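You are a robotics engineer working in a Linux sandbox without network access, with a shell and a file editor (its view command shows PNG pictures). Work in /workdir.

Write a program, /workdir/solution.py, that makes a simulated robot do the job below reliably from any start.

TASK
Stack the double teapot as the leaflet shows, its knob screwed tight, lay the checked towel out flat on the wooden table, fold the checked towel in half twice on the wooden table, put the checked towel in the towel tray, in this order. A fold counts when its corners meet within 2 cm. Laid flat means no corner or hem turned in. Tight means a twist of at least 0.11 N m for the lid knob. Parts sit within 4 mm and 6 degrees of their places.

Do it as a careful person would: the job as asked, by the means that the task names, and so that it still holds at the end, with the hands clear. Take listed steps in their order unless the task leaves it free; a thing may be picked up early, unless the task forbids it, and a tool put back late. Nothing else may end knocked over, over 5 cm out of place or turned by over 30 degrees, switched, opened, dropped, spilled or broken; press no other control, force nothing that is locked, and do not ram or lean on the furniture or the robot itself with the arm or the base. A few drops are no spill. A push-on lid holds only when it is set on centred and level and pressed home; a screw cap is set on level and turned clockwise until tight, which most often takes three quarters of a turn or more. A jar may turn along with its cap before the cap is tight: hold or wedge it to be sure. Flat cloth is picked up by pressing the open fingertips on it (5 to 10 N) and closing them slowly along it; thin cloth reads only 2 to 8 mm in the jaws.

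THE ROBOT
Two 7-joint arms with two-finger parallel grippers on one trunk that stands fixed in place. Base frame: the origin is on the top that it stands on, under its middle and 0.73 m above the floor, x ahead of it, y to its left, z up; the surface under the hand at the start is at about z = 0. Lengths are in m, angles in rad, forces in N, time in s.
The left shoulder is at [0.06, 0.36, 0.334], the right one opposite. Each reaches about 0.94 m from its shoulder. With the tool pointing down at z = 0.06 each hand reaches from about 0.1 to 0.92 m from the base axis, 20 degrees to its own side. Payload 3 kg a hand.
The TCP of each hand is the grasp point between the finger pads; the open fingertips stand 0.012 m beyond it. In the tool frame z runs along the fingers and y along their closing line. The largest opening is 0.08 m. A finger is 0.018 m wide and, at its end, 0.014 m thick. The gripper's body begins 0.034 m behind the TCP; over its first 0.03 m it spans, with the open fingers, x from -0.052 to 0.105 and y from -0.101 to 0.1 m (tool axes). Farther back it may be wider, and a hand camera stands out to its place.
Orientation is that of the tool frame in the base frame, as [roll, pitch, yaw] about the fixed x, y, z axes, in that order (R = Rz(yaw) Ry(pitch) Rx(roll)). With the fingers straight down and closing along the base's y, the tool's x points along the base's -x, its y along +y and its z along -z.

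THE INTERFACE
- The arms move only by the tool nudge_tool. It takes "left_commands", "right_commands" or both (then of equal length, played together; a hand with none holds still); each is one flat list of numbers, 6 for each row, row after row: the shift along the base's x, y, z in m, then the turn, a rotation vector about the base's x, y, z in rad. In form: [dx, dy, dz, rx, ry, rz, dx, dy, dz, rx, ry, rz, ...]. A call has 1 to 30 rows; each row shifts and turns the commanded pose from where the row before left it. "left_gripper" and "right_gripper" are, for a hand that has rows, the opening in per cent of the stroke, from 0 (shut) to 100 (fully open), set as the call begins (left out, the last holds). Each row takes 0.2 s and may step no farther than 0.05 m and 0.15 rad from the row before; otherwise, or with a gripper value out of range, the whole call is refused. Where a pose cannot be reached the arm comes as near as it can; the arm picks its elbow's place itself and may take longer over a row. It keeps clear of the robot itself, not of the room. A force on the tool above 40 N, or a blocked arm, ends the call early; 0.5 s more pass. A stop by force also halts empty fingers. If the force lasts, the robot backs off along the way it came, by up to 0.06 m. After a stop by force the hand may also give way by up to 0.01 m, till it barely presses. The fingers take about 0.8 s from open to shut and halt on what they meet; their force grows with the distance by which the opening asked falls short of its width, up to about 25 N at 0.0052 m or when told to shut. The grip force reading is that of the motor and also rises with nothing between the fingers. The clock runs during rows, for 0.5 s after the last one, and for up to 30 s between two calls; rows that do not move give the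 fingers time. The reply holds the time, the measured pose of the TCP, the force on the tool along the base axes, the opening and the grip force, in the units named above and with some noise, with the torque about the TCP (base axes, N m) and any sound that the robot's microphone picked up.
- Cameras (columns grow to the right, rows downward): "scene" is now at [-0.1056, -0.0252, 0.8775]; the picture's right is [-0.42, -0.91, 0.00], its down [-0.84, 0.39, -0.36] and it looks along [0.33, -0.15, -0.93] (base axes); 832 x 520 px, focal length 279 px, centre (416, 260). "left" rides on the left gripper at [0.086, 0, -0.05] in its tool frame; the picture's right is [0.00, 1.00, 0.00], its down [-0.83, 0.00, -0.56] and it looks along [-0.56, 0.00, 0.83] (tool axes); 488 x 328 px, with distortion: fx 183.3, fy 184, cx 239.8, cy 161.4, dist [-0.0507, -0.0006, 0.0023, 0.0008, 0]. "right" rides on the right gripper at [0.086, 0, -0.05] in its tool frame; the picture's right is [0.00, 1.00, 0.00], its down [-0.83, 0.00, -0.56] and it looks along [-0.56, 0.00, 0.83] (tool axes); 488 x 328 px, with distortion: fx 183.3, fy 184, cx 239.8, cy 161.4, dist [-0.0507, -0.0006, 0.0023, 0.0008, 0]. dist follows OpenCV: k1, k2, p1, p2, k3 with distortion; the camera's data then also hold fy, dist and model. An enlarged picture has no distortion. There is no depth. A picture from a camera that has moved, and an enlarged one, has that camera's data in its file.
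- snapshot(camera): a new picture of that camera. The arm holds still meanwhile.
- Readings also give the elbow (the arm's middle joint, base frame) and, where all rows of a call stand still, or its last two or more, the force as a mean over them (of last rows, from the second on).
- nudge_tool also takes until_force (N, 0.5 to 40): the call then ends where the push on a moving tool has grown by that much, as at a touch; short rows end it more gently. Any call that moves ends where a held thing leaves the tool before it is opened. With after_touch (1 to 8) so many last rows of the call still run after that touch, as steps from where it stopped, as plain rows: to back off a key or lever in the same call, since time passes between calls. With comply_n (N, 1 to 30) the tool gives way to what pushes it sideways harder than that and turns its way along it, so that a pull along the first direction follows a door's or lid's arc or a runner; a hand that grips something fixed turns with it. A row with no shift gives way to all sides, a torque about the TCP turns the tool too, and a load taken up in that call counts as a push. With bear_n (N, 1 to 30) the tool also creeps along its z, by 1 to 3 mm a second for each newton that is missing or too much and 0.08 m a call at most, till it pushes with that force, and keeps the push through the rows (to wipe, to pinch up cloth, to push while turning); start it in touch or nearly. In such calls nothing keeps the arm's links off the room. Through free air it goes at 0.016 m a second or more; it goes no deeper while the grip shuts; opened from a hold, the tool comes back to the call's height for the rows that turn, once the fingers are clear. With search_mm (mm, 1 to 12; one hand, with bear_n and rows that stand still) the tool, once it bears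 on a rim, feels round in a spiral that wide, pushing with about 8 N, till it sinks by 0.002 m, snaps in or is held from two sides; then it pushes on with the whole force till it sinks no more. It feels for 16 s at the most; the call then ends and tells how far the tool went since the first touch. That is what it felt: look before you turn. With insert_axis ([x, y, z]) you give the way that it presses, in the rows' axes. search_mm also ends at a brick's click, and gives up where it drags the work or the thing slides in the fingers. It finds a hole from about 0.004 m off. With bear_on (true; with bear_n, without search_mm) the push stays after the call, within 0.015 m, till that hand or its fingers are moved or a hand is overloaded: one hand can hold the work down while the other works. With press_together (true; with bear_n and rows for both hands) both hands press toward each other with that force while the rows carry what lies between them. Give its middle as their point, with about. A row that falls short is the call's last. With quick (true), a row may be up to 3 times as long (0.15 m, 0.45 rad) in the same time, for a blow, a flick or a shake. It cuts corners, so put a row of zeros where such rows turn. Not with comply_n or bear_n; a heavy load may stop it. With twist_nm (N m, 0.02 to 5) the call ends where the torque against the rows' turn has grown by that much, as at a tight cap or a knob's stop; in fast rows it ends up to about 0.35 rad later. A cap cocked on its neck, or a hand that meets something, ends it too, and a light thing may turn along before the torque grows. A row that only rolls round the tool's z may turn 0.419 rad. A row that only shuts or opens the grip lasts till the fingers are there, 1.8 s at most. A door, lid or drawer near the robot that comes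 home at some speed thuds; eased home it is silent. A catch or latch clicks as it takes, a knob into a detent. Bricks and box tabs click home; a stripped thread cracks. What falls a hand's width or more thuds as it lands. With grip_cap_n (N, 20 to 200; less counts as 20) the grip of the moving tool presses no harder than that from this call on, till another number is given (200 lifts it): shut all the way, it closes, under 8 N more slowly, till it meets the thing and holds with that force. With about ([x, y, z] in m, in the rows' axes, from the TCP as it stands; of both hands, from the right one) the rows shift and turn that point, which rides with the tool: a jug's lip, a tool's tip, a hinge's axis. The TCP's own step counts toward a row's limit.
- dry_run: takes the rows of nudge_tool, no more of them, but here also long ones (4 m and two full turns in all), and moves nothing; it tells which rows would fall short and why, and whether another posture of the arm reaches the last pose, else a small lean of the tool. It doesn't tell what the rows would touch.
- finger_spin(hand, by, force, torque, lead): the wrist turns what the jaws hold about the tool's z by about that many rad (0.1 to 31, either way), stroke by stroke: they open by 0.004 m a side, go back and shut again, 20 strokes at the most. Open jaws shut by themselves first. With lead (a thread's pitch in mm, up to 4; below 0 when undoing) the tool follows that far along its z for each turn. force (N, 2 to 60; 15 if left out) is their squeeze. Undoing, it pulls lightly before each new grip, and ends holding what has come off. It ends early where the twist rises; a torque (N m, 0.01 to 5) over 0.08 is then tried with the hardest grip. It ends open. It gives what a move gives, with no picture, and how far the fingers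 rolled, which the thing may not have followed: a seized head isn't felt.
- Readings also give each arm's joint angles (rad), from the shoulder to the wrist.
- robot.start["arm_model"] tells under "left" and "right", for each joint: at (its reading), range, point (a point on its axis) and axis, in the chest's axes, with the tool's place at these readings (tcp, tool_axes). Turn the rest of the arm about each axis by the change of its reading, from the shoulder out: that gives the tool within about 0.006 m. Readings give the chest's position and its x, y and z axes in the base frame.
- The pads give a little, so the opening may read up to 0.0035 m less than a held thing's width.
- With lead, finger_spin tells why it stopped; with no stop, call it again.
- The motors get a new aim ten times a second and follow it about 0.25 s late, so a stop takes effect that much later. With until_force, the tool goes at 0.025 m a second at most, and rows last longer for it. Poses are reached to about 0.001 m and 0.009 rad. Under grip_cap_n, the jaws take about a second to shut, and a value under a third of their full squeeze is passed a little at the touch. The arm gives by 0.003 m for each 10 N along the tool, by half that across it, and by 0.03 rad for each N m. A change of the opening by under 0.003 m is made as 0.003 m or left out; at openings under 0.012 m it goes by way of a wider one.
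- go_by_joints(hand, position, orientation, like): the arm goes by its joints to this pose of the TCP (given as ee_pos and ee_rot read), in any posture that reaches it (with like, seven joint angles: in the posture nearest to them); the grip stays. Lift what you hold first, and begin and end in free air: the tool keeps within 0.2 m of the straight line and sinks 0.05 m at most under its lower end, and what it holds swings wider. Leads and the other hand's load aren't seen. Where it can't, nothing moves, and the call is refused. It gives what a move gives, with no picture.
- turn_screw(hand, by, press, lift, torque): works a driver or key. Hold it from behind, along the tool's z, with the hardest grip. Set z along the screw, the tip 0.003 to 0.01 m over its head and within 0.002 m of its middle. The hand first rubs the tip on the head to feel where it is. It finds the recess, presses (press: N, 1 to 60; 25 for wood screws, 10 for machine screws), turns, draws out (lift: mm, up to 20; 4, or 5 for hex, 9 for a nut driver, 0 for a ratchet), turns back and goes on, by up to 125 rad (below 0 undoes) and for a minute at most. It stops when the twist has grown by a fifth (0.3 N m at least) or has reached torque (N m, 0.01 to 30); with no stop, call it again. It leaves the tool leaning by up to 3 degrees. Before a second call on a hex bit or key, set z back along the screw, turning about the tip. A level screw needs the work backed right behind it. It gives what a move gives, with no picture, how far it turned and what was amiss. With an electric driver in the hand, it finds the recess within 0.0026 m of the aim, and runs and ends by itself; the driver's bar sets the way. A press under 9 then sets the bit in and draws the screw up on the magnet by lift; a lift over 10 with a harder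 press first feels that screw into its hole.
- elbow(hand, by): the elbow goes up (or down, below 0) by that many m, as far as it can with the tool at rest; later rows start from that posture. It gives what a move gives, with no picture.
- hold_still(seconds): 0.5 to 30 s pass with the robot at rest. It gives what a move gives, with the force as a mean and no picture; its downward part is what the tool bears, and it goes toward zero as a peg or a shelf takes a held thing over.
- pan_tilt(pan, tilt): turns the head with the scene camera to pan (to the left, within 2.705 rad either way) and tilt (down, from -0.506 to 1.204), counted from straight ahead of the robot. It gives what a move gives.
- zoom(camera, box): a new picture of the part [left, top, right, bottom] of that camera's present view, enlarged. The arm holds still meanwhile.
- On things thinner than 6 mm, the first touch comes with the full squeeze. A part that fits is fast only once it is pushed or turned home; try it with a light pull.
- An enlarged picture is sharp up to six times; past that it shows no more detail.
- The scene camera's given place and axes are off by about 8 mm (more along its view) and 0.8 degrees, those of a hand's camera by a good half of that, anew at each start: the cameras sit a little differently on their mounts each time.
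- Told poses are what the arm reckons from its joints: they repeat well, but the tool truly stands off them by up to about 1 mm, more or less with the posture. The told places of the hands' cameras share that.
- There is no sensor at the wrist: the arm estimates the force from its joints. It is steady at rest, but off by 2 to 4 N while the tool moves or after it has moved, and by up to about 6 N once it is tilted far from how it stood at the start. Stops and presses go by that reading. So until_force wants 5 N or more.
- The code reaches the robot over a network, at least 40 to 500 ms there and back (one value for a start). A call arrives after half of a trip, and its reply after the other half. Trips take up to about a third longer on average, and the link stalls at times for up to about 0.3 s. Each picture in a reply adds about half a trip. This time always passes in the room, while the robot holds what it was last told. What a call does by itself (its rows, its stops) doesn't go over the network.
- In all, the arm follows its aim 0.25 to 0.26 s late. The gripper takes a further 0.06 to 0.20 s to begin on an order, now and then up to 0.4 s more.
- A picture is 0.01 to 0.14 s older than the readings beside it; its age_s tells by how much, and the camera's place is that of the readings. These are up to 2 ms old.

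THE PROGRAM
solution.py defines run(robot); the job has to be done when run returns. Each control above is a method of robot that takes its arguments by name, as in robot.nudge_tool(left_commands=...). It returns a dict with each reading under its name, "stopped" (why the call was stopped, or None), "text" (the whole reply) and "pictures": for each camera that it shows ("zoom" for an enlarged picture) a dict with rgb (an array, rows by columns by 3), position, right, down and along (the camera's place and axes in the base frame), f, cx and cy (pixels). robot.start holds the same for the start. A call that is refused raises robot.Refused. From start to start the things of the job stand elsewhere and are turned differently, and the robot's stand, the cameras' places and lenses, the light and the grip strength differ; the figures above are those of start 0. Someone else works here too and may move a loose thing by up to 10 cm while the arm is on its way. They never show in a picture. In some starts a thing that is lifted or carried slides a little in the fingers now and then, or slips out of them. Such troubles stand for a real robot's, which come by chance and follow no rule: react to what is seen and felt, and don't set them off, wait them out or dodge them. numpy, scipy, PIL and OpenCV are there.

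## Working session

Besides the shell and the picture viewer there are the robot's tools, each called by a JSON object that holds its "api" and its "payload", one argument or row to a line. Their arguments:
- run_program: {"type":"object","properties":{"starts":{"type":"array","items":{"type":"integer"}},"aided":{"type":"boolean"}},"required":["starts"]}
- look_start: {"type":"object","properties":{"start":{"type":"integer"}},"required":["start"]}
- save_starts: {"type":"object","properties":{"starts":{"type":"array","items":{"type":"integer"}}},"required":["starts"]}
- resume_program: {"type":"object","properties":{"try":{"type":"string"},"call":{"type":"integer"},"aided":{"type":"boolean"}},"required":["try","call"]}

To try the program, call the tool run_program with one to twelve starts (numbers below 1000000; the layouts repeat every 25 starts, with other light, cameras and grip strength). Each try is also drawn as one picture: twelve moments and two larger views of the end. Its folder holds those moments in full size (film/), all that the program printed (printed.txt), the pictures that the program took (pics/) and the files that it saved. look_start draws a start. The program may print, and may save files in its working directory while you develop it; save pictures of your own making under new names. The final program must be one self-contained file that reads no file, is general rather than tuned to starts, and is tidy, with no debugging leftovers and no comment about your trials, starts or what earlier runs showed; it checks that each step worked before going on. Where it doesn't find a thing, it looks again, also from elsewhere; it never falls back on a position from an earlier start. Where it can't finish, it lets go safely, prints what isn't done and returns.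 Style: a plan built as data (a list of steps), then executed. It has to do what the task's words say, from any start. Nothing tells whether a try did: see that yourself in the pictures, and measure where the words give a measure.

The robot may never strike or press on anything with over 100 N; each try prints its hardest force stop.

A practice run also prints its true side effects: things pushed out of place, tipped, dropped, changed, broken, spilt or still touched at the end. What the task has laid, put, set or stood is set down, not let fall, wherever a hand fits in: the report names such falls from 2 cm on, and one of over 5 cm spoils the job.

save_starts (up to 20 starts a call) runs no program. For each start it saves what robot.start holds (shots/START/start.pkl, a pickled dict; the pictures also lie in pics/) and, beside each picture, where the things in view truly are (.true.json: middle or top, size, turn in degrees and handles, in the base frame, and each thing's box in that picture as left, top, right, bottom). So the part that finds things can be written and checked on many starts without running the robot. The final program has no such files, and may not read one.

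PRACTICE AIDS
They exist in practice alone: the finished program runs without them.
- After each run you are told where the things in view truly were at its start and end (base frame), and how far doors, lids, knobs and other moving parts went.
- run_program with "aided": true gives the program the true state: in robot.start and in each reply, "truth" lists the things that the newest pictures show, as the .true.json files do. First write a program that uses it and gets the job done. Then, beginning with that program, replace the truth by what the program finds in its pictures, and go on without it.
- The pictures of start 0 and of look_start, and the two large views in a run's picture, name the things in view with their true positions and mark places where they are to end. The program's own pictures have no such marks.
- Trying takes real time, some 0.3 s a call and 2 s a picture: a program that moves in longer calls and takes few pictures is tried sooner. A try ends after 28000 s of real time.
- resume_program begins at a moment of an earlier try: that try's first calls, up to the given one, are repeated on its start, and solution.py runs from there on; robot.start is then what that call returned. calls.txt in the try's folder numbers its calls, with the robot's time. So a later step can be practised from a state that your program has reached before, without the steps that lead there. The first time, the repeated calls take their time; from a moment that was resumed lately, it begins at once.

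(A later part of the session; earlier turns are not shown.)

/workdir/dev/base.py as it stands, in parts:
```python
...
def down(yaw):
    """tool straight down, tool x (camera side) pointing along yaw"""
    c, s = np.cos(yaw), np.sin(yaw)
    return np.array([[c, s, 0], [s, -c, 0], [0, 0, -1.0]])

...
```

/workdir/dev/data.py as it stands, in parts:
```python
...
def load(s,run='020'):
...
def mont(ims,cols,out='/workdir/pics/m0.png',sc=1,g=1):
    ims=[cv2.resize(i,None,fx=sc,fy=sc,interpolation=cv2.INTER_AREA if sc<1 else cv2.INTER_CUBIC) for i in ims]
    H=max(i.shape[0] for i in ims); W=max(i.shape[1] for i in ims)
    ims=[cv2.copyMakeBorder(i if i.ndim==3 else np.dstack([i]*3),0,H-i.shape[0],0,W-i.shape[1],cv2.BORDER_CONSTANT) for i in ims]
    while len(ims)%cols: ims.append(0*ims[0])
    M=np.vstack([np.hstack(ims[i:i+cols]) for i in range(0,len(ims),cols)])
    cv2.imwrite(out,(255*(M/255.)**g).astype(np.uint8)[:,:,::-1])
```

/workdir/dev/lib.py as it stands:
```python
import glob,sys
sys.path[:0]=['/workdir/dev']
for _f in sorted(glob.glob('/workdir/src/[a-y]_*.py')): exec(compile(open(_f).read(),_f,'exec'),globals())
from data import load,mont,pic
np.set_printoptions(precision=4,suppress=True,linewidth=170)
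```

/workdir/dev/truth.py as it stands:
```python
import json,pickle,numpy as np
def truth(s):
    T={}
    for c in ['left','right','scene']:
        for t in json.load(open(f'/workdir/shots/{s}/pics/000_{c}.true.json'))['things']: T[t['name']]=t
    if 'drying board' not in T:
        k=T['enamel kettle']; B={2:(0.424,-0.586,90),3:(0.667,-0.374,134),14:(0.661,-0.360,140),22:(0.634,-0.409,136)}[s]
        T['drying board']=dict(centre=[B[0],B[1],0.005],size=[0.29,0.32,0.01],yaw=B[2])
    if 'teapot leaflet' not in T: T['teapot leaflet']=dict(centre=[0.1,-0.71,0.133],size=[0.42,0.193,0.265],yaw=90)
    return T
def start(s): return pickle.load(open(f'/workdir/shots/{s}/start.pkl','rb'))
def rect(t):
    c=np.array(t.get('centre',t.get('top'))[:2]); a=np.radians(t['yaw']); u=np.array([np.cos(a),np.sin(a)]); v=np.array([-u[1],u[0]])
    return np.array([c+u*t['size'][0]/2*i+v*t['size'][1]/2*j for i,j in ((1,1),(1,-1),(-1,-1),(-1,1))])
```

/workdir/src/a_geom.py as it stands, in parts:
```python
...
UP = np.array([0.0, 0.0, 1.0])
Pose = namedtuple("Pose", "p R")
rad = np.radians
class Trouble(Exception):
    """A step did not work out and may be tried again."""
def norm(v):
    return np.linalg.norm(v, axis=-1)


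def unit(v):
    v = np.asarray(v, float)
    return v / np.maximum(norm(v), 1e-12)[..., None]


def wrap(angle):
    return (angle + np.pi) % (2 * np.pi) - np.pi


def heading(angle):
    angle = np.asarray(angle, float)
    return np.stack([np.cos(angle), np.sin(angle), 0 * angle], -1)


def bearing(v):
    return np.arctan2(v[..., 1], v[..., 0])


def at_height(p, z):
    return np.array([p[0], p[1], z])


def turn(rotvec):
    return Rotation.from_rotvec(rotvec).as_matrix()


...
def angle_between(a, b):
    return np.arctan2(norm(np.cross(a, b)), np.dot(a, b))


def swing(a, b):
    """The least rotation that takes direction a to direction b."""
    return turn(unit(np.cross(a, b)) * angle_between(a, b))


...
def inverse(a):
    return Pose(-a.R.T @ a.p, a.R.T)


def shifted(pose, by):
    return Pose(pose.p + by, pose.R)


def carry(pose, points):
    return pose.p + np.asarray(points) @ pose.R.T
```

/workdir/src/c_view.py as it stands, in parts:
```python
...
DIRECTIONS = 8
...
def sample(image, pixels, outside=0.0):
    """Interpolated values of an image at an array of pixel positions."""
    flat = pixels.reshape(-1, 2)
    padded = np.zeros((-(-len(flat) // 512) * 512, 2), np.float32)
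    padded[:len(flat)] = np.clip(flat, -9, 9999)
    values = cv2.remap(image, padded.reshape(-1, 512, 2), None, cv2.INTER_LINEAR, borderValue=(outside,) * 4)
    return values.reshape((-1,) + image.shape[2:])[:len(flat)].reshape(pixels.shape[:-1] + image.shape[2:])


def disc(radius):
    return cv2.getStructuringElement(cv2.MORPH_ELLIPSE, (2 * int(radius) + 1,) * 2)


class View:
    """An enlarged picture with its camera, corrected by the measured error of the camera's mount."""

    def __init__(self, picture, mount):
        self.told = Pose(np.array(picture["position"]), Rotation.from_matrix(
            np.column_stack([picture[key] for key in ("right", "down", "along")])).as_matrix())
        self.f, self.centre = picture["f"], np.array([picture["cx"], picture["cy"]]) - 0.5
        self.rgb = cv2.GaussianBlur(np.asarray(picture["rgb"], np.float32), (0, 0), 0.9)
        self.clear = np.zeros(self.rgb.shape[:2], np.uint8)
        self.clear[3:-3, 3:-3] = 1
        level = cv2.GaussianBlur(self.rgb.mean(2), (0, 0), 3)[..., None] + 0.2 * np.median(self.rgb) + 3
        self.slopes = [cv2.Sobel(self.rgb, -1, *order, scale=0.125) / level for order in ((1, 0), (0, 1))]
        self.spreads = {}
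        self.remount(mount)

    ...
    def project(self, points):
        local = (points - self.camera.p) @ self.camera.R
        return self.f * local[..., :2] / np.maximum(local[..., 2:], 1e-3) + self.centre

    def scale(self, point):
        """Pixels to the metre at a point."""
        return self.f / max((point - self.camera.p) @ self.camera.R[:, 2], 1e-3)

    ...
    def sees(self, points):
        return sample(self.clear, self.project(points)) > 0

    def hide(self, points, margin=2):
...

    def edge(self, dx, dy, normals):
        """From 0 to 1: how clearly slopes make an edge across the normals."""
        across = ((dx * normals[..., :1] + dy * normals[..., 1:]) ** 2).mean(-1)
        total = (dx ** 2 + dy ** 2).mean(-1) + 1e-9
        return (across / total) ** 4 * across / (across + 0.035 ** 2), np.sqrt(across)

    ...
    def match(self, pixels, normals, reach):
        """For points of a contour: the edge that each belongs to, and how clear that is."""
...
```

View /workdir/pics/m0.png

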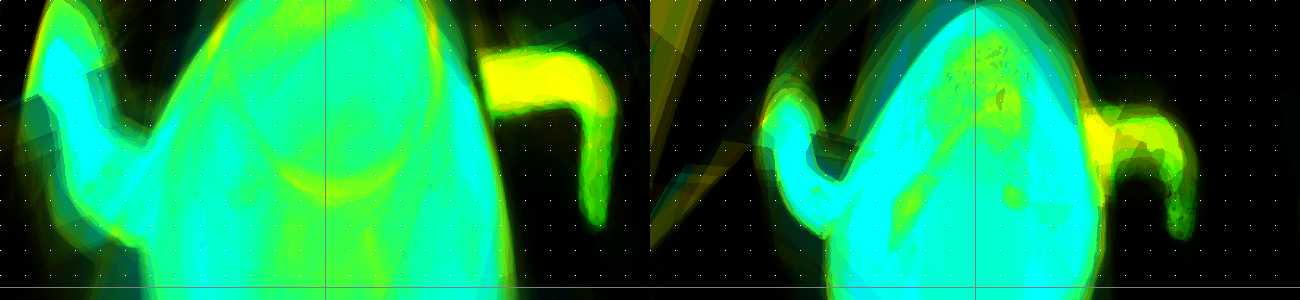

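```bash
cd /workdir && python - <<'EOF'
s=open('src/c_view.py').read()
s=s.replace('''    def __init__(self, picture, mount):
''','''    def __init__(self, picture, mount, wood):
''')
s=s.replace('''        self.spreads = {}
''','''        self.colours, self.spreads = colour_classes(self.rgb, wood), {}
''')
s=s.replace('''class View:
''','''def hues(rgb):
    """Red and blue against green, as logarithms."""
    log = np.log(cv2.GaussianBlur(np.asarray(rgb, np.float32), (0, 0), 0.7) + 2)
    return log[..., ::2] - log[..., 1:2]


def wood_hue(rgb):
    """The hue of the table in this light: the commonest warm one."""
    values = hues(rgb).reshape(-1, 2)
    wood = np.array([0.24, -0.4])
    for reach in (0.25, 0.15, 0.08, 0.08):
        wood = np.median(np.vstack([values[norm(values - wood) < reach], wood]), axis=0)
    return wood


def colour_classes(rgb, wood):
    red, blue = np.moveaxis(hues(rgb) - wood, -1, 0)
    cool = blue > 0.16 - 0.15 * np.clip(red, -0.4, 0)
    grey = cool & (red > -0.42) & (red < 0.05)
    wooden = ~cool & (blue > -0.5) & (red > -0.2) & (red < 0.4)
    level = rgb.mean(2) / np.median(rgb.mean(2)[wooden] if wooden.any() else rgb)
    classes = dict(wood=wooden, cool=cool, grey=grey, dark=grey & (level < 0.85), light=grey & (level > 0.6),
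                   blue=cool & (red < -0.42), red=(red > 0.25) & (blue > 0.1), yellow=(blue <= -0.5) & (red < 0.18))
    return {name: mask.astype(np.float32) for name, mask in classes.items()}


class View:
''')
open('src/c_view.py','w').write(s)
EOF
cat > src/d_shapes.py <<'EOF'
# ---------------------------------------------------------------- the things' shapes (sizes in mm)

AROUND = heading(np.arange(64) * np.pi / 32)
BOARD_TOP = 0.010


def circles(*profile, every=1):
    """Points on circles given as (radius, height)."""
    return np.vstack([(r * AROUND[::every] + h * UP) / 1000 for r, h in profile])


def line(*corners):
    """Points along a line through corners given as (x, height)."""
    return np.vstack([np.linspace([a[0], 0, a[1]], [b[0], 0, b[1]], 4) for a, b in zip(corners, corners[1:])]) / 1000


def tube(points, radius):
    return (points[:, None] + radius / 1000 * np.vstack([np.eye(3), -np.eye(3)])).reshape(-1, 3)


def axes_tilted(*tilts):
    """Upright, and all round at each of these tilts in degrees."""
    return [UP] + [np.cos(rad(tilt)) * UP + np.sin(rad(tilt)) * way for tilt in tilts for way in AROUND[::8 if tilt < 12 else 4]]


# edges: (number of probes, points of a convex piece), nearest to an eye above first; colours: (class, points);
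# solid: points that bound it; axes: the ways it may lean; limbs: the colours that tell how it is turned.
Kind = namedtuple("Kind", "name edges colours solid axes limbs", defaults=[()])


def pot(name, rim, body, handle, spout, axes):
    edges = [(50, circles(rim[0])), (50, circles(rim[1])), (60, circles(*body))]
    solid = np.vstack([circles((0.6 * body[0][0], 0), *body, *rim, every=2), tube(handle, 11), tube(spout, 12)])
    return Kind(name, edges, [("blue", circles(*body[3:], every=4)), ("cool", circles((0.6 * rim[0][0], rim[0][1]), every=8))],
                solid, axes, [("grey", handle[2:9]), ("blue", spout[2:])])


KETTLE = pot("kettle", [(41.8, 100), (45.45, 100)], [(66, 18), (71, 38), (70, 49), (67.5, 58), (61, 69), (52, 79)],
             line((72, 81), (98, 84), (109, 73), (109, 29)), line((-78, 37), (-94, 51), (-99, 71), (-105, 91)), [UP])
TEAPOT = pot("teapot", [(27, 79), (30, 79)], [(47, 20), (53, 33), (52, 41), (49, 49), (43, 56), (36, 62)],
             line((54, 59), (74, 60), (82, 51), (82, 23)), line((-62, 35), (-70, 49), (-72, 60), (-75, 69)), axes_tilted(8, 16))
STRAINER = Kind("strainer",
                [(40, circles((27.2, 55))), (30, circles((22.75, 44))), (50, circles((29.5, 55))),
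                 (40, circles((29.5, 46), (29.5, 55))), (40, circles((21, 0), (23, 44)))],
                [("grey", circles((12, 42), (0, 30), every=8))],
                circles((21, 0), (22, 22), (29.5, 46), (29.5, 55), every=4), axes_tilted(8, 16, 79))
LID = Kind("lid", [(24, circles((2.2, 21), (2.2, 39))), (70, circles((29.7, 15)))],
           [("blue", circles((13, 20), (22, 17), every=8))],
           circles((26, 0), (29.7, 15), (15, 20), (2, 30), (2, 39), every=4), axes_tilted(8, 16, 24))
COLLAR = Kind("collar", [(20, circles((3.3, 6.1))), (20, circles((4, 8))), (60, circles((14.2, 8)))],
              [("light", circles((9, 8), every=4))], circles((14.2, 0), (14.2, 8), every=4), axes_tilted(10, 20, 32))
KNOB = Kind("knob", [(30, circles((8, 20))), (40, circles((12.5, 16))), (50, circles((12.3, 0), (12.5, 16)))],
            [("dark", circles((3, 20), (7, 20), every=8))], circles((12.5, 0), (12.5, 16), (8, 20), every=4), axes_tilted(11, 24, 90))


def centre_of(kind):
    return UP * kind.solid[:, 2].max() / 2


def resting(kind, middle, axis):
    """The pose of a thing that rests with its middle above a point, between table and board height."""
    R = swing(UP, axis)
    p = middle - R @ centre_of(kind)
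    return Pose(at_height(p, BOARD_TOP / 2 - (kind.solid @ R[2]).min()), R)


def tilt_of(pose):
    return angle_between(pose.R[:, 2], UP)


EOF
cat > src/e_fit.py <<'EOF'
# ---------------------------------------------------------------- finding shapes in pictures

def contour(edges, pose, view, density=1.0):
    """The edges that a thing shows: evenly spread points in its own frame, and their normals in the picture."""
    found, hulls = [(np.zeros((0, 3)), np.zeros((0, 2)))], []
    eye = carry(inverse(pose), view.camera.p)
    for count, points in edges:
        flat = points[0, 2] == points[-1, 2]
        if flat and eye[2] < points[0, 2] + 0.2 * norm(eye[:2]):
            continue
        pixels = view.project(carry(pose, points))
        ring = cv2.convexHull(pixels.astype(np.float32), returnPoints=False).ravel()
        ring = np.r_[ring, ring[0]]
        sides = np.diff(pixels[ring], axis=0)
        run, outward = np.r_[0, np.cumsum(norm(sides))], unit(sides[:, ::-1] * [1, -1])
        marks = (np.arange(int(count * density)) + 0.5) * run[-1] / int(count * density)
        spots = np.column_stack([np.interp(marks, run, c) for c in np.hstack([points, pixels])[ring].T])
        shown = np.ones(len(marks), bool)
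        for normals, offsets in [] if flat else hulls:
            shown &= (spots[:, 3:] @ normals.T - offsets).max(1) > 1
        hulls.append((outward, (outward * pixels[ring[1:]]).sum(1)))
        found.append((spots[shown, :3], outward[np.clip(np.searchsorted(run, marks) - 1, 0, len(sides) - 1)][shown]))
    return tuple(np.vstack(column) for column in zip(*found))


def matches(edges, pose, view, reach):
    """The contour's points in view, their normals, and the edges found within reach (m) with their clarity."""
    points, normals = contour(edges, pose, view)
    seen = view.sees(carry(pose, points))
    pixels = view.project(carry(pose, points[seen]))
    return (points[seen], normals[seen]) + view.match(pixels, normals[seen], max(1.5, reach * view.scale(pose.p)))


def misfit(pose, view, found):
    points, normals, edges, _ = found
    return ((view.project(carry(pose, points)) - edges) * normals).sum(1)


def robust_misfit(pose, view, found, size):
    errors = misfit(pose, view, found)
    return np.sign(errors) * size * np.sqrt(found[3] * np.log1p((errors / size) ** 2))


def quality(edges, pose, views):
    """The share of the contour that the pictures bear out."""
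    marks = []
    for view in views:
        found = matches(edges, pose, view, 0.0005)
        marks.append(found[3] / (1 + (misfit(pose, view, found) / max(1.0, 0.0005 * view.scale(pose.p))) ** 4))
    return np.concatenate(marks).sum() / max(sum(map(len, marks)), 0.4 * sum(count for count, _ in edges))


def refine(edges, pose, views, doubt, reaches=(0.002, 0.001, 0.0006)):
    """The pose that fits the edges best; doubt tells how far it may shift and turn about its own axes."""
    pivot, x = edges[0][1].mean(0), np.zeros(6)

    def stirred(x):
        R = pose.R @ turn(x[3:])
        return Pose(pose.p + x[:3] + (pose.R - R) @ pivot, R)

    def errors(x, found, size):
        now = stirred(x)
        return np.concatenate([robust_misfit(now, view, f, size) for view, f in zip(views, found)] + [x / doubt])

    for reach in reaches:
        found = [matches(edges, stirred(x), view, reach) for view in views]
        x = least_squares(errors, x, args=(found, 0.4 + 300 * reach), x_scale=[1, 1, 1, 30, 30, 30], method="lm", max_nfev=60).x
    return stirred(x)


def lattice(step, *spans):
    """Shifts in steps, up to the spans along x, y and z."""
    axes = [np.arange(-int(span / step + 0.5), int(span / step + 0.5) + 1) * step for span in spans]
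    return np.stack(np.meshgrid(*axes), -1).reshape(-1, len(spans))


def scan(edges, pose, views, step, span, rise):
    """The score and the best of the poses shifted by up to span sideways and rise up or down."""
    shifts = lattice(step, span, span, rise)
    total, count = np.zeros(len(shifts)), np.zeros(len(shifts))
    for view in views:
        points, normals = contour(edges, pose, view, 0.4)
        spread = view.spread(int(np.clip(0.6 * step * view.scale(pose.p), 1, 12)))
        pixels = np.clip(view.project(carry(pose, points) + shifts[:, None]) + 0.5, 0, np.array(spread.shape[:0:-1]) - 1).astype(int)
        columns, rows = pixels[..., 0], pixels[..., 1]
        seen = view.clear[rows, columns]
        total += (spread[np.round(bearing(normals) * DIRECTIONS / np.pi).astype(int) % DIRECTIONS, rows, columns] * seen).sum(1)
        count += seen.sum(1)
    scores = total / np.maximum(count, 0.16 * sum(n for n, _ in edges))
    return scores.max(), shifted(pose, shifts[scores.argmax()])


def colour_share(colours, views, place):
    """How much of the coloured points, put somewhere by place(points), shows its colour."""
    total, count = 0.0, 0.0
    for view in views:
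        for name, points in colours:
            pixels = view.project(place(points))
            seen = sample(view.clear, pixels)
            total, count = total + (sample(view.colours[name], pixels) * seen).sum(-1), count + seen.sum(-1)
    return total / np.maximum(count, 0.6 * sum(len(points) for _, points in colours))


def best(scored, count=1):
    return sorted(scored, key=lambda entry: -entry[0])[:count]


def fit(kind, poses, views, span, rise=0.005, doubt=(0.01, 0.01, 0.004, 0.3, 0.3, 1e-4), tries=3):
    """The score and the pose of a thing that is within span of one of these poses."""
    results = []
    for _, pose in best([scan(kind.edges, pose, views, max(span / 5, 0.0007), span, rise) for pose in poses], tries):
        pose = refine(kind.edges, pose, views, doubt, (0.002, 0.001))
        pose = refine(kind.edges, scan(kind.edges, pose, views, 0.0007, 0.002, min(rise, 0.0014))[1], views, doubt, (0.001, 0.0006))
        colour = colour_share(kind.colours, views, lambda points: carry(pose, points))
        results.append((quality(kind.edges, pose, views) * min(1.0, 0.25 + colour), pose))
    return best(results)[0]


def with_limbs(kind, pose, views):
    """The pose turned about its axis to where handle and spout are seen, and how well they are."""
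    angles = rad(np.arange(360))
    turns = pose.R @ turn(angles[:, None] * UP)
    shares = colour_share(kind.limbs, views, lambda points: pose.p + np.einsum("aij,nj->ani", turns, points))
    peak = np.convolve(np.tile(shares, 3), np.ones(7), "same")[360:720].argmax()
    near = np.arange(peak - 14, peak + 15)
    weights = np.maximum(shares[near % 360] - 0.6 * shares[peak], 0) + 1e-9
    return shares[peak], Pose(pose.p, pose.R @ turn(UP * rad(near @ weights / weights.sum())))


def candidates(kind, views, spots, count=5):
    """The spots at which the colours speak most for a thing."""
    pose = resting(kind, 0 * UP, UP)
    size = norm(kind.edges[-1][1][:, :2]).max()
    inside, around = (colour_share(colours, views, lambda points: spots[:, None] + carry(pose, points))
                      for colours in (kind.colours, [("wood", (1.3 * size + 0.005) * AROUND[::4] + centre_of(kind))]))
    scores, chosen = inside * (0.3 + around), []
    while len(chosen) < count and scores.max() > 0.25:
        close = norm(spots - spots[scores.argmax()]) < size
        weights = np.maximum(scores[close] - 0.8 * scores.max(), 0)
        chosen.append(weights @ spots[close] / weights.sum())
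        scores[close] = 0
    return chosen


def detect(kind, views, spots):
    """Scores and poses of what may be the thing at or near the spots, the likeliest first."""
    found = [fit(kind, [resting(kind, spot, axis) for axis in kind.axes], views, 0.015, 0, tries=2) for spot in candidates(kind, views, spots)]
    return best(found, 3)


EOF
sed -i 's/    flat = pixels.reshape(-1, 2)\n//' src/c_view.py
python - <<'EOF'
s=open('/workdir/src/c_view.py').read()
s=s.replace("np.zeros((-(-len(flat) // 512) * 512, 2), np.float32)","np.zeros(((len(flat) // 512 + 1) * 512, 2), np.float32)")
open('/workdir/src/c_view.py','w').write(s)
EOF
cat > dev/draw.py <<'EOF'
from lib import *
import pickle,time
M=pickle.load(open('/workdir/dev/mounts.pkl','rb'))
KINDS=dict(kettle=KETTLE,teapot=TEAPOT,lid=LID,strainer=STRAINER,collar=COLLAR,knob=KNOB)
def bright(v): return (255*(np.clip(v.rgb,0,255)/255)**0.6).astype(np.uint8)
def dots(im,px,col=(0,255,0),r=14):
    for q in np.clip(px,-99,2000): cv2.circle(im,tuple((q*16).round().astype(int)),r,col,-1,cv2.LINE_AA,4)
    return im
def overlay(v,kind,pose,im=None,col=(0,255,0)):
    im=bright(v) if im is None else im
    return dots(im,v.project(carry(pose,contour(kind.edges,pose,v)[0])),col)
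def err(kind,pose,t):
    P=carry(pose,kind.solid if kind.name not in('kettle','teapot') else kind.edges[2][1]); 
    c=carry(pose,centre_of(kind)); d=c-np.array(t['centre'])
    if kind.limbs: d+=heading(rad(t['yaw']))*(0.003 if kind is TEAPOT else 0.0017)
    return d*1000
EOF
cat > dev/t_close.py <<'EOF'
from draw import *
rng=np.random.default_rng(1); bad=[]
for s in range(25,37):
    D=load(s); wood=wood_hue(D['wide']['rgb']); o=f'{s} {wood.round(2)}'; t0=time.time()
    for n in ('teapot','strainer','lid','collar','knob'):
        k=KINDS[n]; t=D['T'][n]; V=[View(p,M[s],wood) for p in D[n]]
        mid=np.array(t['centre'])+rng.uniform(-0.005,0.005,3)
        q,p=fit(k,[resting(k,mid,a) for a in k.axes],V,0.01); e=err(k,p,t); tl=np.degrees(tilt_of(p))
        o+=f" |{n[:2]} {q:.2f} {e[0]:.1f},{e[1]:.1f},{e[2]:.1f} t{tl:.0f}/{t['tilt']}"
        if k.limbs: w,p=with_limbs(k,p,V); o+=f" y{np.degrees(wrap(bearing(p.R[:,0])-rad(t['yaw']))):.1f} {w:.2f}"
        if abs(tl-t['tilt'])>3 or q<0.45: bad+=[overlay(v,k,p) for v in V]
    print(o,f'{time.time()-t0:.1f}s')
if bad: mont(bad[:12],4,sc=0.7)
EOF
python dev/t_close.py
```

```text
25 [ 0.33 -0.49] |te 0.74 0.1,-1.0,0.7 t0/0 y-0.5 1.00 |st 0.73 0.8,0.2,-0.0 t1/0 |li 0.85 1.3,0.3,-0.6 t1/0 |co 0.80 1.2,0.5,-0.2 t1/0 |kn 0.77 0.9,-0.3,0.7 t0/0 6.1s
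26 [ 0.14 -0.32] |te 0.63 -0.5,1.2,0.3 t1/0 y0.9 1.00 |st 0.65 0.6,-0.0,-0.3 t1/0 |li 0.79 0.7,0.5,0.1 t1/0 |co 0.52 0.4,0.2,0.4 t2/0 |kn 0.72 0.7,-0.1,-1.1 t1/0 6.0s
27 [ 0.27 -0.38] |te 0.61 -1.6,1.2,0.3 t0/0 y-0.1 1.00 |st 0.68 -1.2,0.4,0.3 t14/14 |li 0.76 -0.5,0.8,0.2 t19/19 |co 0.84 -0.3,0.7,0.2 t1/0 |kn 0.72 -1.0,0.6,0.8 t0/0 6.2s
28 [ 0.2  -0.33] |te 0.66 0.0,-0.7,1.2 t2/1 y1.1 0.99 |st 0.72 -0.3,-1.3,-0.4 t0/0 |li 0.78 -0.4,-0.8,-0.8 t17/18 |co 0.67 -0.6,-0.6,0.2 t32/32 |kn 0.76 -0.9,-0.9,-0.0 t1/0 6.3s
29 [ 0.27 -0.47] |te 0.68 -1.2,-1.5,0.1 t0/0 y-0.5 0.95 |st 0.48 0.2,-1.5,-0.4 t78/79 |li 0.82 0.2,-1.3,-0.3 t0/0 |co 0.58 -0.2,-0.6,-0.1 t2/0 |kn 0.61 0.3,-1.8,-0.3 t1/0 6.4s
30 [ 0.3  -0.43] |te 0.61 -0.9,-0.4,1.0 t9/9 y-1.0 1.00 |st 0.67 -0.2,1.0,0.1 t15/15 |li 0.80 -0.8,1.5,-0.7 t17/17 |co 0.60 -0.9,0.5,0.1 t2/0 |kn 0.77 -0.1,0.9,-0.6 t1/0 6.6s
31 [ 0.2  -0.36] |te 0.60 1.1,-1.7,0.6 t9/9 y-0.5 0.96 |st 0.72 0.3,-0.2,-0.7 t0/0 |li 0.84 0.3,-0.1,-0.6 t1/0 |co 0.80 -0.1,-0.4,-0.0 t2/0 |kn 0.69 0.3,-0.9,-0.0 t1/0 6.2s
32 [ 0.33 -0.5 ] |te 0.54 -0.7,0.5,1.7 t16/17 y0.1 1.00 |st 0.69 -0.1,-0.4,-0.7 t1/0 |li 0.82 -0.7,-0.2,-0.6 t0/0 |co 0.60 -0.4,0.1,-0.4 t1/0 |kn 0.72 -0.9,-0.5,-0.0 t0/0 6.6s
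33 [ 0.28 -0.43] |te 0.73 -0.1,-0.3,0.3 t1/0 y-0.7 1.00 |st 0.71 0.9,1.4,-0.2 t0/0 |li 0.82 0.7,0.8,-0.0 t4/4 |co 0.62 0.2,0.3,0.2 t7/6 |kn 0.74 0.8,0.6,0.3 t0/0 6.2s
34 [ 0.24 -0.39] |te 0.71 -1.0,-0.3,0.6 t0/0 y-0.6 0.94 |st 0.69 0.4,0.5,-0.5 t0/0 |li 0.82 -0.0,0.6,-0.8 t0/0 |co 0.78 0.6,-0.4,-0.2 t1/0 |kn 0.72 -0.1,0.6,-0.5 t0/0 6.5s
35 [ 0.24 -0.46] |te 0.62 -1.8,0.3,0.8 t1/0 y-1.4 1.00 |st 0.61 -0.7,0.3,-0.1 t0/0 |li 0.67 -0.6,-0.1,-0.5 t0/0 |co 0.50 -1.0,-0.5,0.5 t1/0 |kn 0.55 -0.9,-0.2,0.2 t2/0 6.6s
36 [ 0.2  -0.34] |te 0.60 -0.8,-3.2,-0.1 t8/8 y-1.3 1.00 |st 0.72 0.1,-1.4,-1.1 t0/0 |li 0.85 0.5,-1.5,-0.7 t0/0 |co 0.61 0.8,-1.9,-0.8 t1/0 |kn 0.77 0.1,-1.9,-0.8 t0/0 5.4s
```

```bash
cd /workdir && cat > dev/t_glob.py <<'EOF'
from draw import *
bad=[]
def hide(V,k,p):
    for v in V:
        for _,pts in k.edges: v.hide(carry(p,pts))
        if k.limbs:
            for limb in (k.solid[-144:-72],k.solid[-72:]):
                for i in range(0,72,24): v.hide(carry(p,limb[i:i+24]),1)
for s in range(25,37):
    D=load(s); wood=wood_hue(D['wide']['rgb']); o=f'{s}'; t0=time.time(); T=D['T']
    W=View(D['wide'],np.zeros(6),wood); g=lattice(0.008,0.6,0.8,0)+[0.5,-0.2,0]
    c=candidates(KETTLE,[W],g,2); o+=f" wide {[((x-T['kettle']['centre'])[:2]*1000).round().tolist() for x in c[:1]]}"
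    V=[View(p,M[s],wood) for p in D['tiles']]; K=np.array(T['kettle']['centre']); sv=heading(rad(T['table']['yaw']-90))
    g=lattice(0.005,0.4,0.4,0)+at_height(K,0); g=g[(g-T['table']['top'])@sv<0.40]
    for n,k in KINDS.items():
        r=detect(k,V,g)
        if not r: o+=f' |{n[:2]} NONE'; continue
        q,p=r[0]
        if k.limbs: p=with_limbs(k,p,V)[1]
        e=err(k,p,T[n]); o+=f" |{n[:2]} {q:.2f}/{max([x[0] for x in r[1:] if norm(x[1].p-p.p)>0.03]+[0]):.2f} {norm(e[:2]):.0f} t{np.degrees(tilt_of(p)):.0f}/{T[n]['tilt']}"
        if norm(e[:2])>6: bad+=[overlay(v,k,p) for v in V if v.sees(p.p[None])[0]][:1]
        hide(V,k,p)
    print(o,f'{time.time()-t0:.1f}s')
if bad: mont(bad[:12],4,sc=0.7)
EOF
python dev/t_glob.py
```

```text
25 wide [[-3.0, 1.0]] |ke 0.82/0.10 2 t0/0 |te 0.71/0.13 2 t1/0 |li 0.84/0.21 1 t1/0 |st 0.55/0.12 4 t5/0 |co 0.79/0.36 4 t1/0 |kn 0.67/0.30 2 t1/0 16.5s
26 wide [[-9.0, 1.0]] |ke 0.58/0.08 1 t0/0 |te 0.58/0.14 2 t2/0 |li 0.77/0.00 0 t0/0 |st 0.55/0.14 4 t3/0 |co 0.47/0.42 4 t56/0 |kn 0.65/0.19 4 t3/0 17.5s
27 wide [[-6.0, 6.0]] |ke 0.63/0.08 1 t0/0 |te 0.58/0.08 2 t2/0 |li 0.72/0.00 3 t19/19 |st 0.49/0.22 3 t15/14 |co 0.75/0.19 2 t44/0 |kn 0.65/0.17 2 t1/0 16.6s
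28 wide [[-19.0, 5.0]] |ke 0.68/0.13 1 t0/0 |te 0.55/0.08 3 t4/1 |li 0.73/0.12 1 t17/18 |st 0.55/0.12 4 t1/0 |co 0.62/0.19 3 t31/32 |kn 0.68/0.25 2 t1/0 17.4s
29 wide [[-5.0, -5.0]] |ke 0.58/0.09 2 t0/0 |te 0.62/0.12 1 t2/0 |li 0.82/0.00 3 t1/0 |st 0.19/0.19 10 t79/79 |co 0.55/0.30 5 t6/0 |kn 0.59/0.31 3 t2/0 16.3s
30 wide [[-12.0, 3.0]] |ke 0.67/0.07 0 t0/0 |te 0.54/0.13 1 t10/9 |li 0.67/0.18 6 t10/17 |st 0.48/0.21 3 t13/15 |co 0.66/0.12 4 t5/0 |kn 0.62/0.32 1 t1/0 16.7s
31 wide [[-6.0, -1.0]] |ke 0.68/0.12 1 t0/0 |te 0.53/0.11 0 t10/9 |li 0.84/0.13 1 t1/0 |st 0.62/0.12 4 t1/0 |co 0.76/0.18 2 t2/0 |kn 0.62/0.28 1 t0/0 16.6s
32 wide [[-10.0, 1.0]] |ke 0.65/0.08 2 t0/0 |te 0.50/0.18 2 t17/17 |li 0.83/0.00 2 t1/0 |st 0.59/0.12 4 t1/0 |co 0.61/0.23 3 t5/0 |kn 0.67/0.32 2 t1/0 17.4s
33 wide [[-9.0, -1.0]] |ke 0.66/0.06 1 t0/0 |te 0.69/0.08 1 t0/0 |li 0.74/0.00 1 t4/4 |st 0.57/0.11 1 t2/0 |co 0.61/0.20 4 t8/6 |kn 0.44/0.34 2 t98/0 16.8s
34 wide [[-10.0, 4.0]] |ke 0.67/0.09 1 t0/0 |te 0.66/0.11 1 t1/0 |li 0.76/0.00 1 t0/0 |st 0.56/0.12 3 t1/0 |co 0.53/0.24 1 t6/0 |kn 0.68/0.32 1 t0/0 16.9s
35 wide [[-10.0, 2.0]] |ke 0.58/0.10 0 t0/0 |te 0.64/0.10 2 t2/0 |li 0.83/0.00 3 t1/0 |st 0.56/0.19 5 t1/0 |co 0.64/0.23 2 t4/0 |kn 0.68/0.28 3 t110/0 16.6s
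36 wide [[-6.0, 5.0]] |ke 0.65/0.07 2 t0/0 |te 0.46/0.11 3 t14/8 |li 0.86/0.00 2 t1/0 |st 0.56/0.18 3 t2/0 |co 0.66/0.14 5 t4/0 |kn 0.70/0.30 3 t100/0 17.6s
```

```bash
cd /workdir
python - <<'EOF'
s=open('/workdir/src/d_shapes.py').read()
s=s.replace('''# edges: (number of probes, points of a convex piece), nearest to an eye above first; colours: (class, points);
# solid: points that bound it; axes: the ways it may lean; limbs: the colours that tell how it is turned.
Kind = namedtuple("Kind", "name edges colours solid axes limbs", defaults=[()])
''','''# edges: (number of probes, points of a convex piece), from the top down; colours: (class, points); hulls: convex
# pieces that make it up; axes: the ways it may lean; limbs: the colours that tell how it is turned.
class Kind:
    def __init__(self, name, edges, colours, hulls, axes, limbs=()):
        self.name, self.edges, self.colours, self.hulls, self.axes, self.limbs = name, edges, colours, hulls, axes, limbs
        self.solid = np.vstack(hulls)
        self.height = self.solid[:, 2].max()
        self.centre, self.radius = UP * self.height / 2, norm(hulls[0][:, :2]).max()

    def resting(self, middle, axis=UP):
        """Its pose with its middle above a point, its lowest point between the table's and the board's top."""
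        R = swing(UP, axis)
        return Pose(at_height(middle - R @ self.centre, BOARD_TOP / 2 - (self.solid @ R[2]).min()), R)
''')
s=s[:s.index('def centre_of')]+s[s.index('def tilt_of'):]
s=s.replace('''    solid = np.vstack([circles((0.6 * body[0][0], 0), *body, *rim, every=2), tube(handle, 11), tube(spout, 12)])
''','''    hulls = [circles((0.7 * body[0][0], 0), *body, *rim, every=2)] + np.split(tube(handle, 11), 3) + np.split(tube(spout, 11), 3)
''').replace("solid, axes, [(","hulls, axes, [(")
s=s.replace("circles((21, 0), (22, 22), (29.5, 46), (29.5, 55), every=4), axes_tilted(8, 16, 79))","[circles((21, 0), (22, 22), (29.5, 46), (29.5, 55), every=4)], axes_tilted(8, 16, 79))")
s=s.replace("circles((26, 0), (29.7, 15), (15, 20), (2, 30), (2, 39), every=4)","[circles((26, 0), (29.7, 15), (15, 20), every=4), circles((2, 21), (2, 30), (2, 39), every=16)]")
s=s.replace("circles((14.2, 0), (14.2, 8), every=4)","[circles((14.2, 0), (14.2, 8), every=4)]").replace("circles((12.5, 0), (12.5, 16), (8, 20), every=4)","[circles((12.5, 0), (12.5, 16), (8, 20), every=4)]")
s=s.replace("for way in AROUND[::8 if tilt < 12 else 4]]","for way in AROUND[::8 if tilt < 12 else 4 if tilt < 45 else 2]]")
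s=s.replace('''def tilt_of''','''def sheet(corner, first, second, step):
    """Points that cover a parallelogram."""
    a, b = (np.linspace(0, 1, int(norm(side) / step) + 2) for side in (np.array(first), np.array(second)))
    return (np.array(corner) + a[:, None, None] * first + b[:, None] * second).reshape(-1, 3)


def box(low, high):
    return np.array(list(itertools.product(*zip(low, high))))


BOARD_HALF = np.array([0.16, 0.145])
BOARD_EDGES = [(160, box([*-BOARD_HALF, BOARD_TOP], [*BOARD_HALF, BOARD_TOP])[::2])]
LEAFLET_FACE = np.array([-0.0965, 0, 0.265])
LEAFLET_SOLID = np.vstack([sheet([x, -0.21, 0], [0, 0.42, 0], LEAFLET_FACE * [way, 1, 1], 0.025) for x, way in ((0, 1), (-0.193, -1))])
LEAFLET_COLOURS = [("light", np.vstack([np.linspace([0, -0.2, 0], [0, 0.2, 0], 11) + share * LEAFLET_FACE for share in (0.03, 0.3)])),
                   ("wood", np.vstack([np.linspace([0.01, -0.2, 0], [0.01, 0.2, 0], 11), box([-0.01, -0.225, 0], [0, 0.225, 0])]))]
TRAY_HALF, TRAY_TOP = np.array([0.1025, 0.135]), 0.03


def tilt_of''')
open('/workdir/src/d_shapes.py','w').write(s)
s=open('/workdir/src/e_fit.py').read()
s=s[:s.index('def candidates')]+'''def candidates(kind, views, spots, count):
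    """The spots at which the colours speak most for a thing."""
    inside, around = (colour_share(colours, views, lambda points: spots[:, None] + points + UP * BOARD_TOP / 2)
                      for colours in (kind.colours, [("wood", (1.3 * kind.radius + 0.005) * AROUND[::4] + kind.centre)]))
    scores, chosen = inside * (0.3 + around), []
    while len(chosen) < count and scores.max() > 0.25:
        close = norm(spots - spots[scores.argmax()]) < kind.radius
        weights = np.maximum(scores[close] - 0.8 * scores.max(), 0)
        chosen.append(weights @ spots[close] / weights.sum())
        scores[close] = 0
    return chosen


def detect(kind, views, spots):
    """Scores and poses of what may be the thing at or near the spots, the likeliest first."""
    found = []
    for spot in candidates(kind, views, spots, 5):
        near = [view for view in views if view.sees(spot + kind.centre)] or views
        found.append(fit(kind, [kind.resting(spot, axis) for axis in kind.axes], near[:2], 0.015, 0))
        if found[-1][0] > 0.55:
            break
    return best(found, 3)


def turned(angle):
    return turn(UP * angle)


def find_board(views, kettle, facing):
    """The board that the kettle stands on, with its x axis near the direction facing."""
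    tries = [scan(BOARD_EDGES, Pose(at_height(kettle.p, 0), turned(facing + rad(a))), views, 0.004, 0.12, 0) for a in range(-10, 11, 2)]
    return refine(BOARD_EDGES, best(tries)[0][1], views, (0.01, 0.01, 1e-5, 1e-4, 1e-4, 0.1), (0.005, 0.003))


def find_leaflet(views, spots, facing):
    """Score and pose of the foot of the leaflet's front."""
    found = []
    for R in (turned(facing + rad(a)) for a in range(-27, 28, 3)):
        scores = colour_share(LEAFLET_COLOURS, views, lambda points: spots[:, None] + points @ R.T)
        found.append((scores.max(), Pose(spots[scores > scores.max() - 0.01].mean(0), R)))
    return best(found)[0]


'''
open('/workdir/src/e_fit.py','w').write(s)
s=open('/workdir/src/c_view.py').read()
s=s.replace('''        return sample(self.clear, self.project(points)) > 0
''','''        return sample(self.clear, self.project(points)) > 0.5
''').replace("self.clear = np.zeros(self.rgb.shape[:2], np.uint8)","self.clear = np.zeros(self.rgb.shape[:2], np.float32)")
s=s.replace('''    def edge(self''','''    def paint(self, colour, points):
        """At which of the points a colour shows."""
        return sample(self.colours[colour] * self.clear, self.project(points)) > 0.5

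    def edge(self''')
open('/workdir/src/c_view.py','w').write(s)
s=open('/workdir/dev/draw.py').read().replace("centre_of(kind)","kind.centre")
open('/workdir/dev/draw.py','w').write(s)
EOF
cat > src/f_table.py <<'EOF'
# ---------------------------------------------------------------- the table

CELL = 0.005
GRID = np.stack(np.meshgrid(np.arange(-0.15, 1.15, CELL), np.arange(-1.1, 0.6, CELL), [0.0]), -1)[:, :, 0]


def painted(views, colour, points=GRID):
    return np.any([view.paint(colour, points) for view in views], axis=0)


def largest(mask):
    _, labels, stats, _ = cv2.connectedComponentsWithStats(mask.astype(np.uint8))
    return labels == 1 + stats[1:, cv2.CC_STAT_AREA].argmax() if len(stats) > 1 else mask


def grown(mask, cells):
    """The mask grown by that many cells, or shrunk if they are below 0."""
    return (cv2.dilate if cells > 0 else cv2.erode)(mask.astype(np.uint8), disc(abs(cells))) > 0


def filled(mask):
    return cv2.fillConvexPoly(np.zeros(mask.shape, np.uint8), cv2.convexHull(cv2.findNonZero(mask.astype(np.uint8))), 1) > 0


class Table:
    """Its top as far as it was seen, with the directions out (to the front edge) and along (to the right)."""

    def __init__(self, views):
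        self.bare = largest(grown(grown(painted(views, "wood"), -1), 1))
        if self.bare.sum() * CELL ** 2 < 0.1:
            raise Trouble("the table is not in view")
        self.top = filled(self.bare)
        rim = GRID[self.top & grown(~self.top & painted(views, "cool"), 2)]
        angles = rad(np.arange(-20, 66, 0.5))
        depths = rim @ heading(angles).T
        limits = (GRID[self.top & ~grown(self.top, -1)] @ heading(angles).T).max(0)
        index = np.exp((depths - limits) / 0.012).sum(0).argmax()
        self.facing, self.edge = angles[index], limits[index] - CELL / 2
        self.out, self.along = heading(self.facing), heading(self.facing - np.pi / 2)

    def spots(self, middle, reach, every=1):
        points = GRID[::every, ::every][grown(self.top, 2)[::every, ::every]]
        return points[norm((points - middle)[:, :2]) < reach]


def find_tray(views):
    """The tray's pose, with y along its length, or None unless all of it is in view."""
    points = GRID[largest(grown(grown(painted(views, "yellow", GRID + UP * TRAY_TOP), -1), 1))]
    if len(points) < 100:
        return None
    middle, size, angle = cv2.minAreaRect(points[:, :2].astype(np.float32))
    if np.abs(np.sort(size) - 2 * TRAY_HALF).max() > 0.025:
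        return None
    return Pose(at_height(middle, 0), turned(rad(angle) + (size[0] > size[1]) * np.pi / 2))


EOF
cat > dev/t_table.py <<'EOF'
from draw import *
from truth import rect
ims=[]
for s in range(25,37):
    D=load(s); wood=wood_hue(D['wide']['rgb']); t0=time.time(); T=D['T']; mk=lambda p:View(p,M[s],wood)
    W,A=mk(D['wide']),mk(D['all']); V=[mk(p) for p in D['tiles']]; K=Pose(np.array(T['kettle']['centre']),np.eye(3))
    t1=Table([View(D['wide'],np.zeros(6),wood)]); tb=Table([W,A]); sy=T['table']['yaw']-90; e=heading(rad(sy))@T['table']['top']+0.395
    o=f"{s} facing {np.degrees(t1.facing)-sy:.1f} {np.degrees(tb.facing)-sy:.1f} edge {1000*(tb.edge-e):.0f}"
    B=find_board([A],K,tb.facing); o+=f" board {((B.p-T['board']['centre'])[:2]*1000).round()} {np.degrees(bearing(B.R[:,0]))+90-T['board']['yaw']:.1f} {quality(BOARD_EDGES,B,[A]):.2f}"
    sp=tb.spots(K.p,0.55,2); q,L=find_leaflet([W,A],sp[(sp-K.p)@tb.out<-0.08],tb.facing); o+=f" leaf {q:.2f} {((carry(L,[-0.0965,0,0])-T['leaflet']['centre'])[:2]*1000).round()} {np.degrees(bearing(L.R[:,0]))+90-T['leaflet']['yaw']:.1f}"
    for vs in ([W],[mk(D['tray'])]):
        Y=find_tray(vs); o+=' tray None' if Y is None else f" tray {((Y.p-T['tray'].get('top',T['tray'].get('centre')))[:2]*1000).round()} {(np.degrees(bearing(Y.R[:,0]))-T['tray']['yaw']+90)%180-90:.1f}"
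    g=tb.spots(K.p,0.42)
    for n,k in KINDS.items():
        r=detect(k,V,g); q,p=r[0]
        if k.limbs: p=with_limbs(k,p,V)[1]
        o+=f" |{n[:2]} {q:.2f} {norm(err(k,p,T[n])[:2]):.0f}"
        for v in V:
            for h in k.hulls: v.hide(carry(p,h))
    print(o,f'{time.time()-t0:.1f}s')
EOF
python dev/t_table.py
```

```text
25 facing 0.0 0.0 edge 3 board [ 1. -3.] -0.0 0.53 leaf 0.95 [ 4. -3.] -1.0 tray [  7. -16.] 1.5 tray [ 3. -7.] -0.1 |ke 0.85 2 |te 0.71 3 |li 0.84 1 |st 0.60 1 |co 0.79 4 |kn 0.67 2 5.3s
26 facing 0.0 0.0 edge 9 board [ 0. -0.] 0.2 0.47 leaf 0.84 [-3. -5.] 0.0 tray [12. -8.] 1.5 tray [ 4. -4.] 1.2 |ke 0.59 1 |te 0.59 3 |li 0.78 0 |st 0.55 4 |co 0.46 6 |kn 0.65 4 8.7s
27 facing 0.0 0.0 edge 8 board [-4.  1.] 0.5 0.45 leaf 1.00 [ 4. -0.] 0.0 tray [ 1. -8.] 1.0 tray [-2. -8.] 0.8 |ke 0.68 1 |te 0.58 2 |li 0.72 3 |st 0.50 3 |co 0.75 2 |kn 0.65 2 6.8s
28 facing -0.5 0.0 edge 6 board [ 1. -2.] -0.1 0.51 leaf 0.91 [-0. -1.] -1.0 tray [ 7. -6.] -1.0 tray [ 9. -9.] 1.5 |ke 0.73 1 |te 0.56 4 |li 0.71 1 |st 0.49 1 |co 0.62 4 |kn 0.68 2 6.6s
29 facing 0.0 0.0 edge 10 board [-0. -4.] -0.3 0.48 leaf 0.89 [-3. -3.] 1.0 tray [10. -6.] 0.3 tray [ 6. -3.] -0.1 |ke 0.62 2 |te 0.62 2 |li 0.81 3 |st 0.22 9 |co 0.55 5 |kn 0.73 6 6.4s
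30 facing 0.0 0.0 edge 10 board [1. 0.] -0.0 0.54 leaf 0.94 [ 5. -1.] 0.0 tray [ 6. -1.] 0.5 tray [10.  2.] 2.0 |ke 0.70 0 |te 0.53 1 |li 0.70 1 |st 0.49 0 |co 0.66 4 |kn 0.63 2 7.8s
31 facing -0.5 0.0 edge 10 board [ 0. -1.] -0.1 0.54 leaf 0.94 [-1. -4.] 1.0 tray [ 6. -9.] 1.0 tray [ 7. -4.] 0.3 |ke 0.72 1 |te 0.52 1 |li 0.83 1 |st 0.63 3 |co 0.76 3 |kn 0.62 1 7.0s
32 facing 0.0 0.0 edge 6 board [1. 0.] 0.2 0.42 leaf 0.91 [ 0. -4.] 2.0 tray [ 2. -5.] 0.0 tray [ 4. -5.] 0.0 |ke 0.68 2 |te 0.50 2 |li 0.80 2 |st 0.59 5 |co 0.61 4 |kn 0.67 2 7.7s
33 facing 0.5 0.5 edge 5 board [-1. -3.] 0.1 0.50 leaf 0.91 [ 6. -9.] -0.5 tray [ 7. -8.] -0.2 tray [ 2. -5.] -0.0 |ke 0.72 1 |te 0.69 1 |li 0.73 1 |st 0.58 2 |co 0.62 4 |kn 0.55 2 5.8s
34 facing -1.0 0.0 edge 10 board [-1. -2.] -0.2 0.47 leaf 0.95 [ 0. -2.] 1.0 tray [  5. -12.] 0.2 tray [ 4. -7.] -0.1 |ke 0.44 2 |te 0.66 1 |li 0.75 1 |st 0.56 4 |co 0.53 1 |kn 0.68 1 6.2s
35 facing 0.0 -0.5 edge 19 board [-1. -1.] -0.4 0.62 leaf 0.92 [-5. -4.] 0.5 tray [11. -8.] -0.6 tray [ 2. -7.] -0.6 |ke 0.66 1 |te 0.64 2 |li 0.83 3 |st 0.46 2 |co 0.61 5 |kn 0.68 3 6.0s
36 facing -0.5 0.0 edge 10 board [ 1. -2.] -0.1 0.63 leaf 0.93 [ 5. -7.] -1.0 tray [ 8. -8.] 0.4 tray [ 6. -0.] -0.4 |ke 0.68 2 |te 0.46 3 |li 0.84 2 |st 0.58 3 |co 0.66 5 |kn 0.70 3 6.3s
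```

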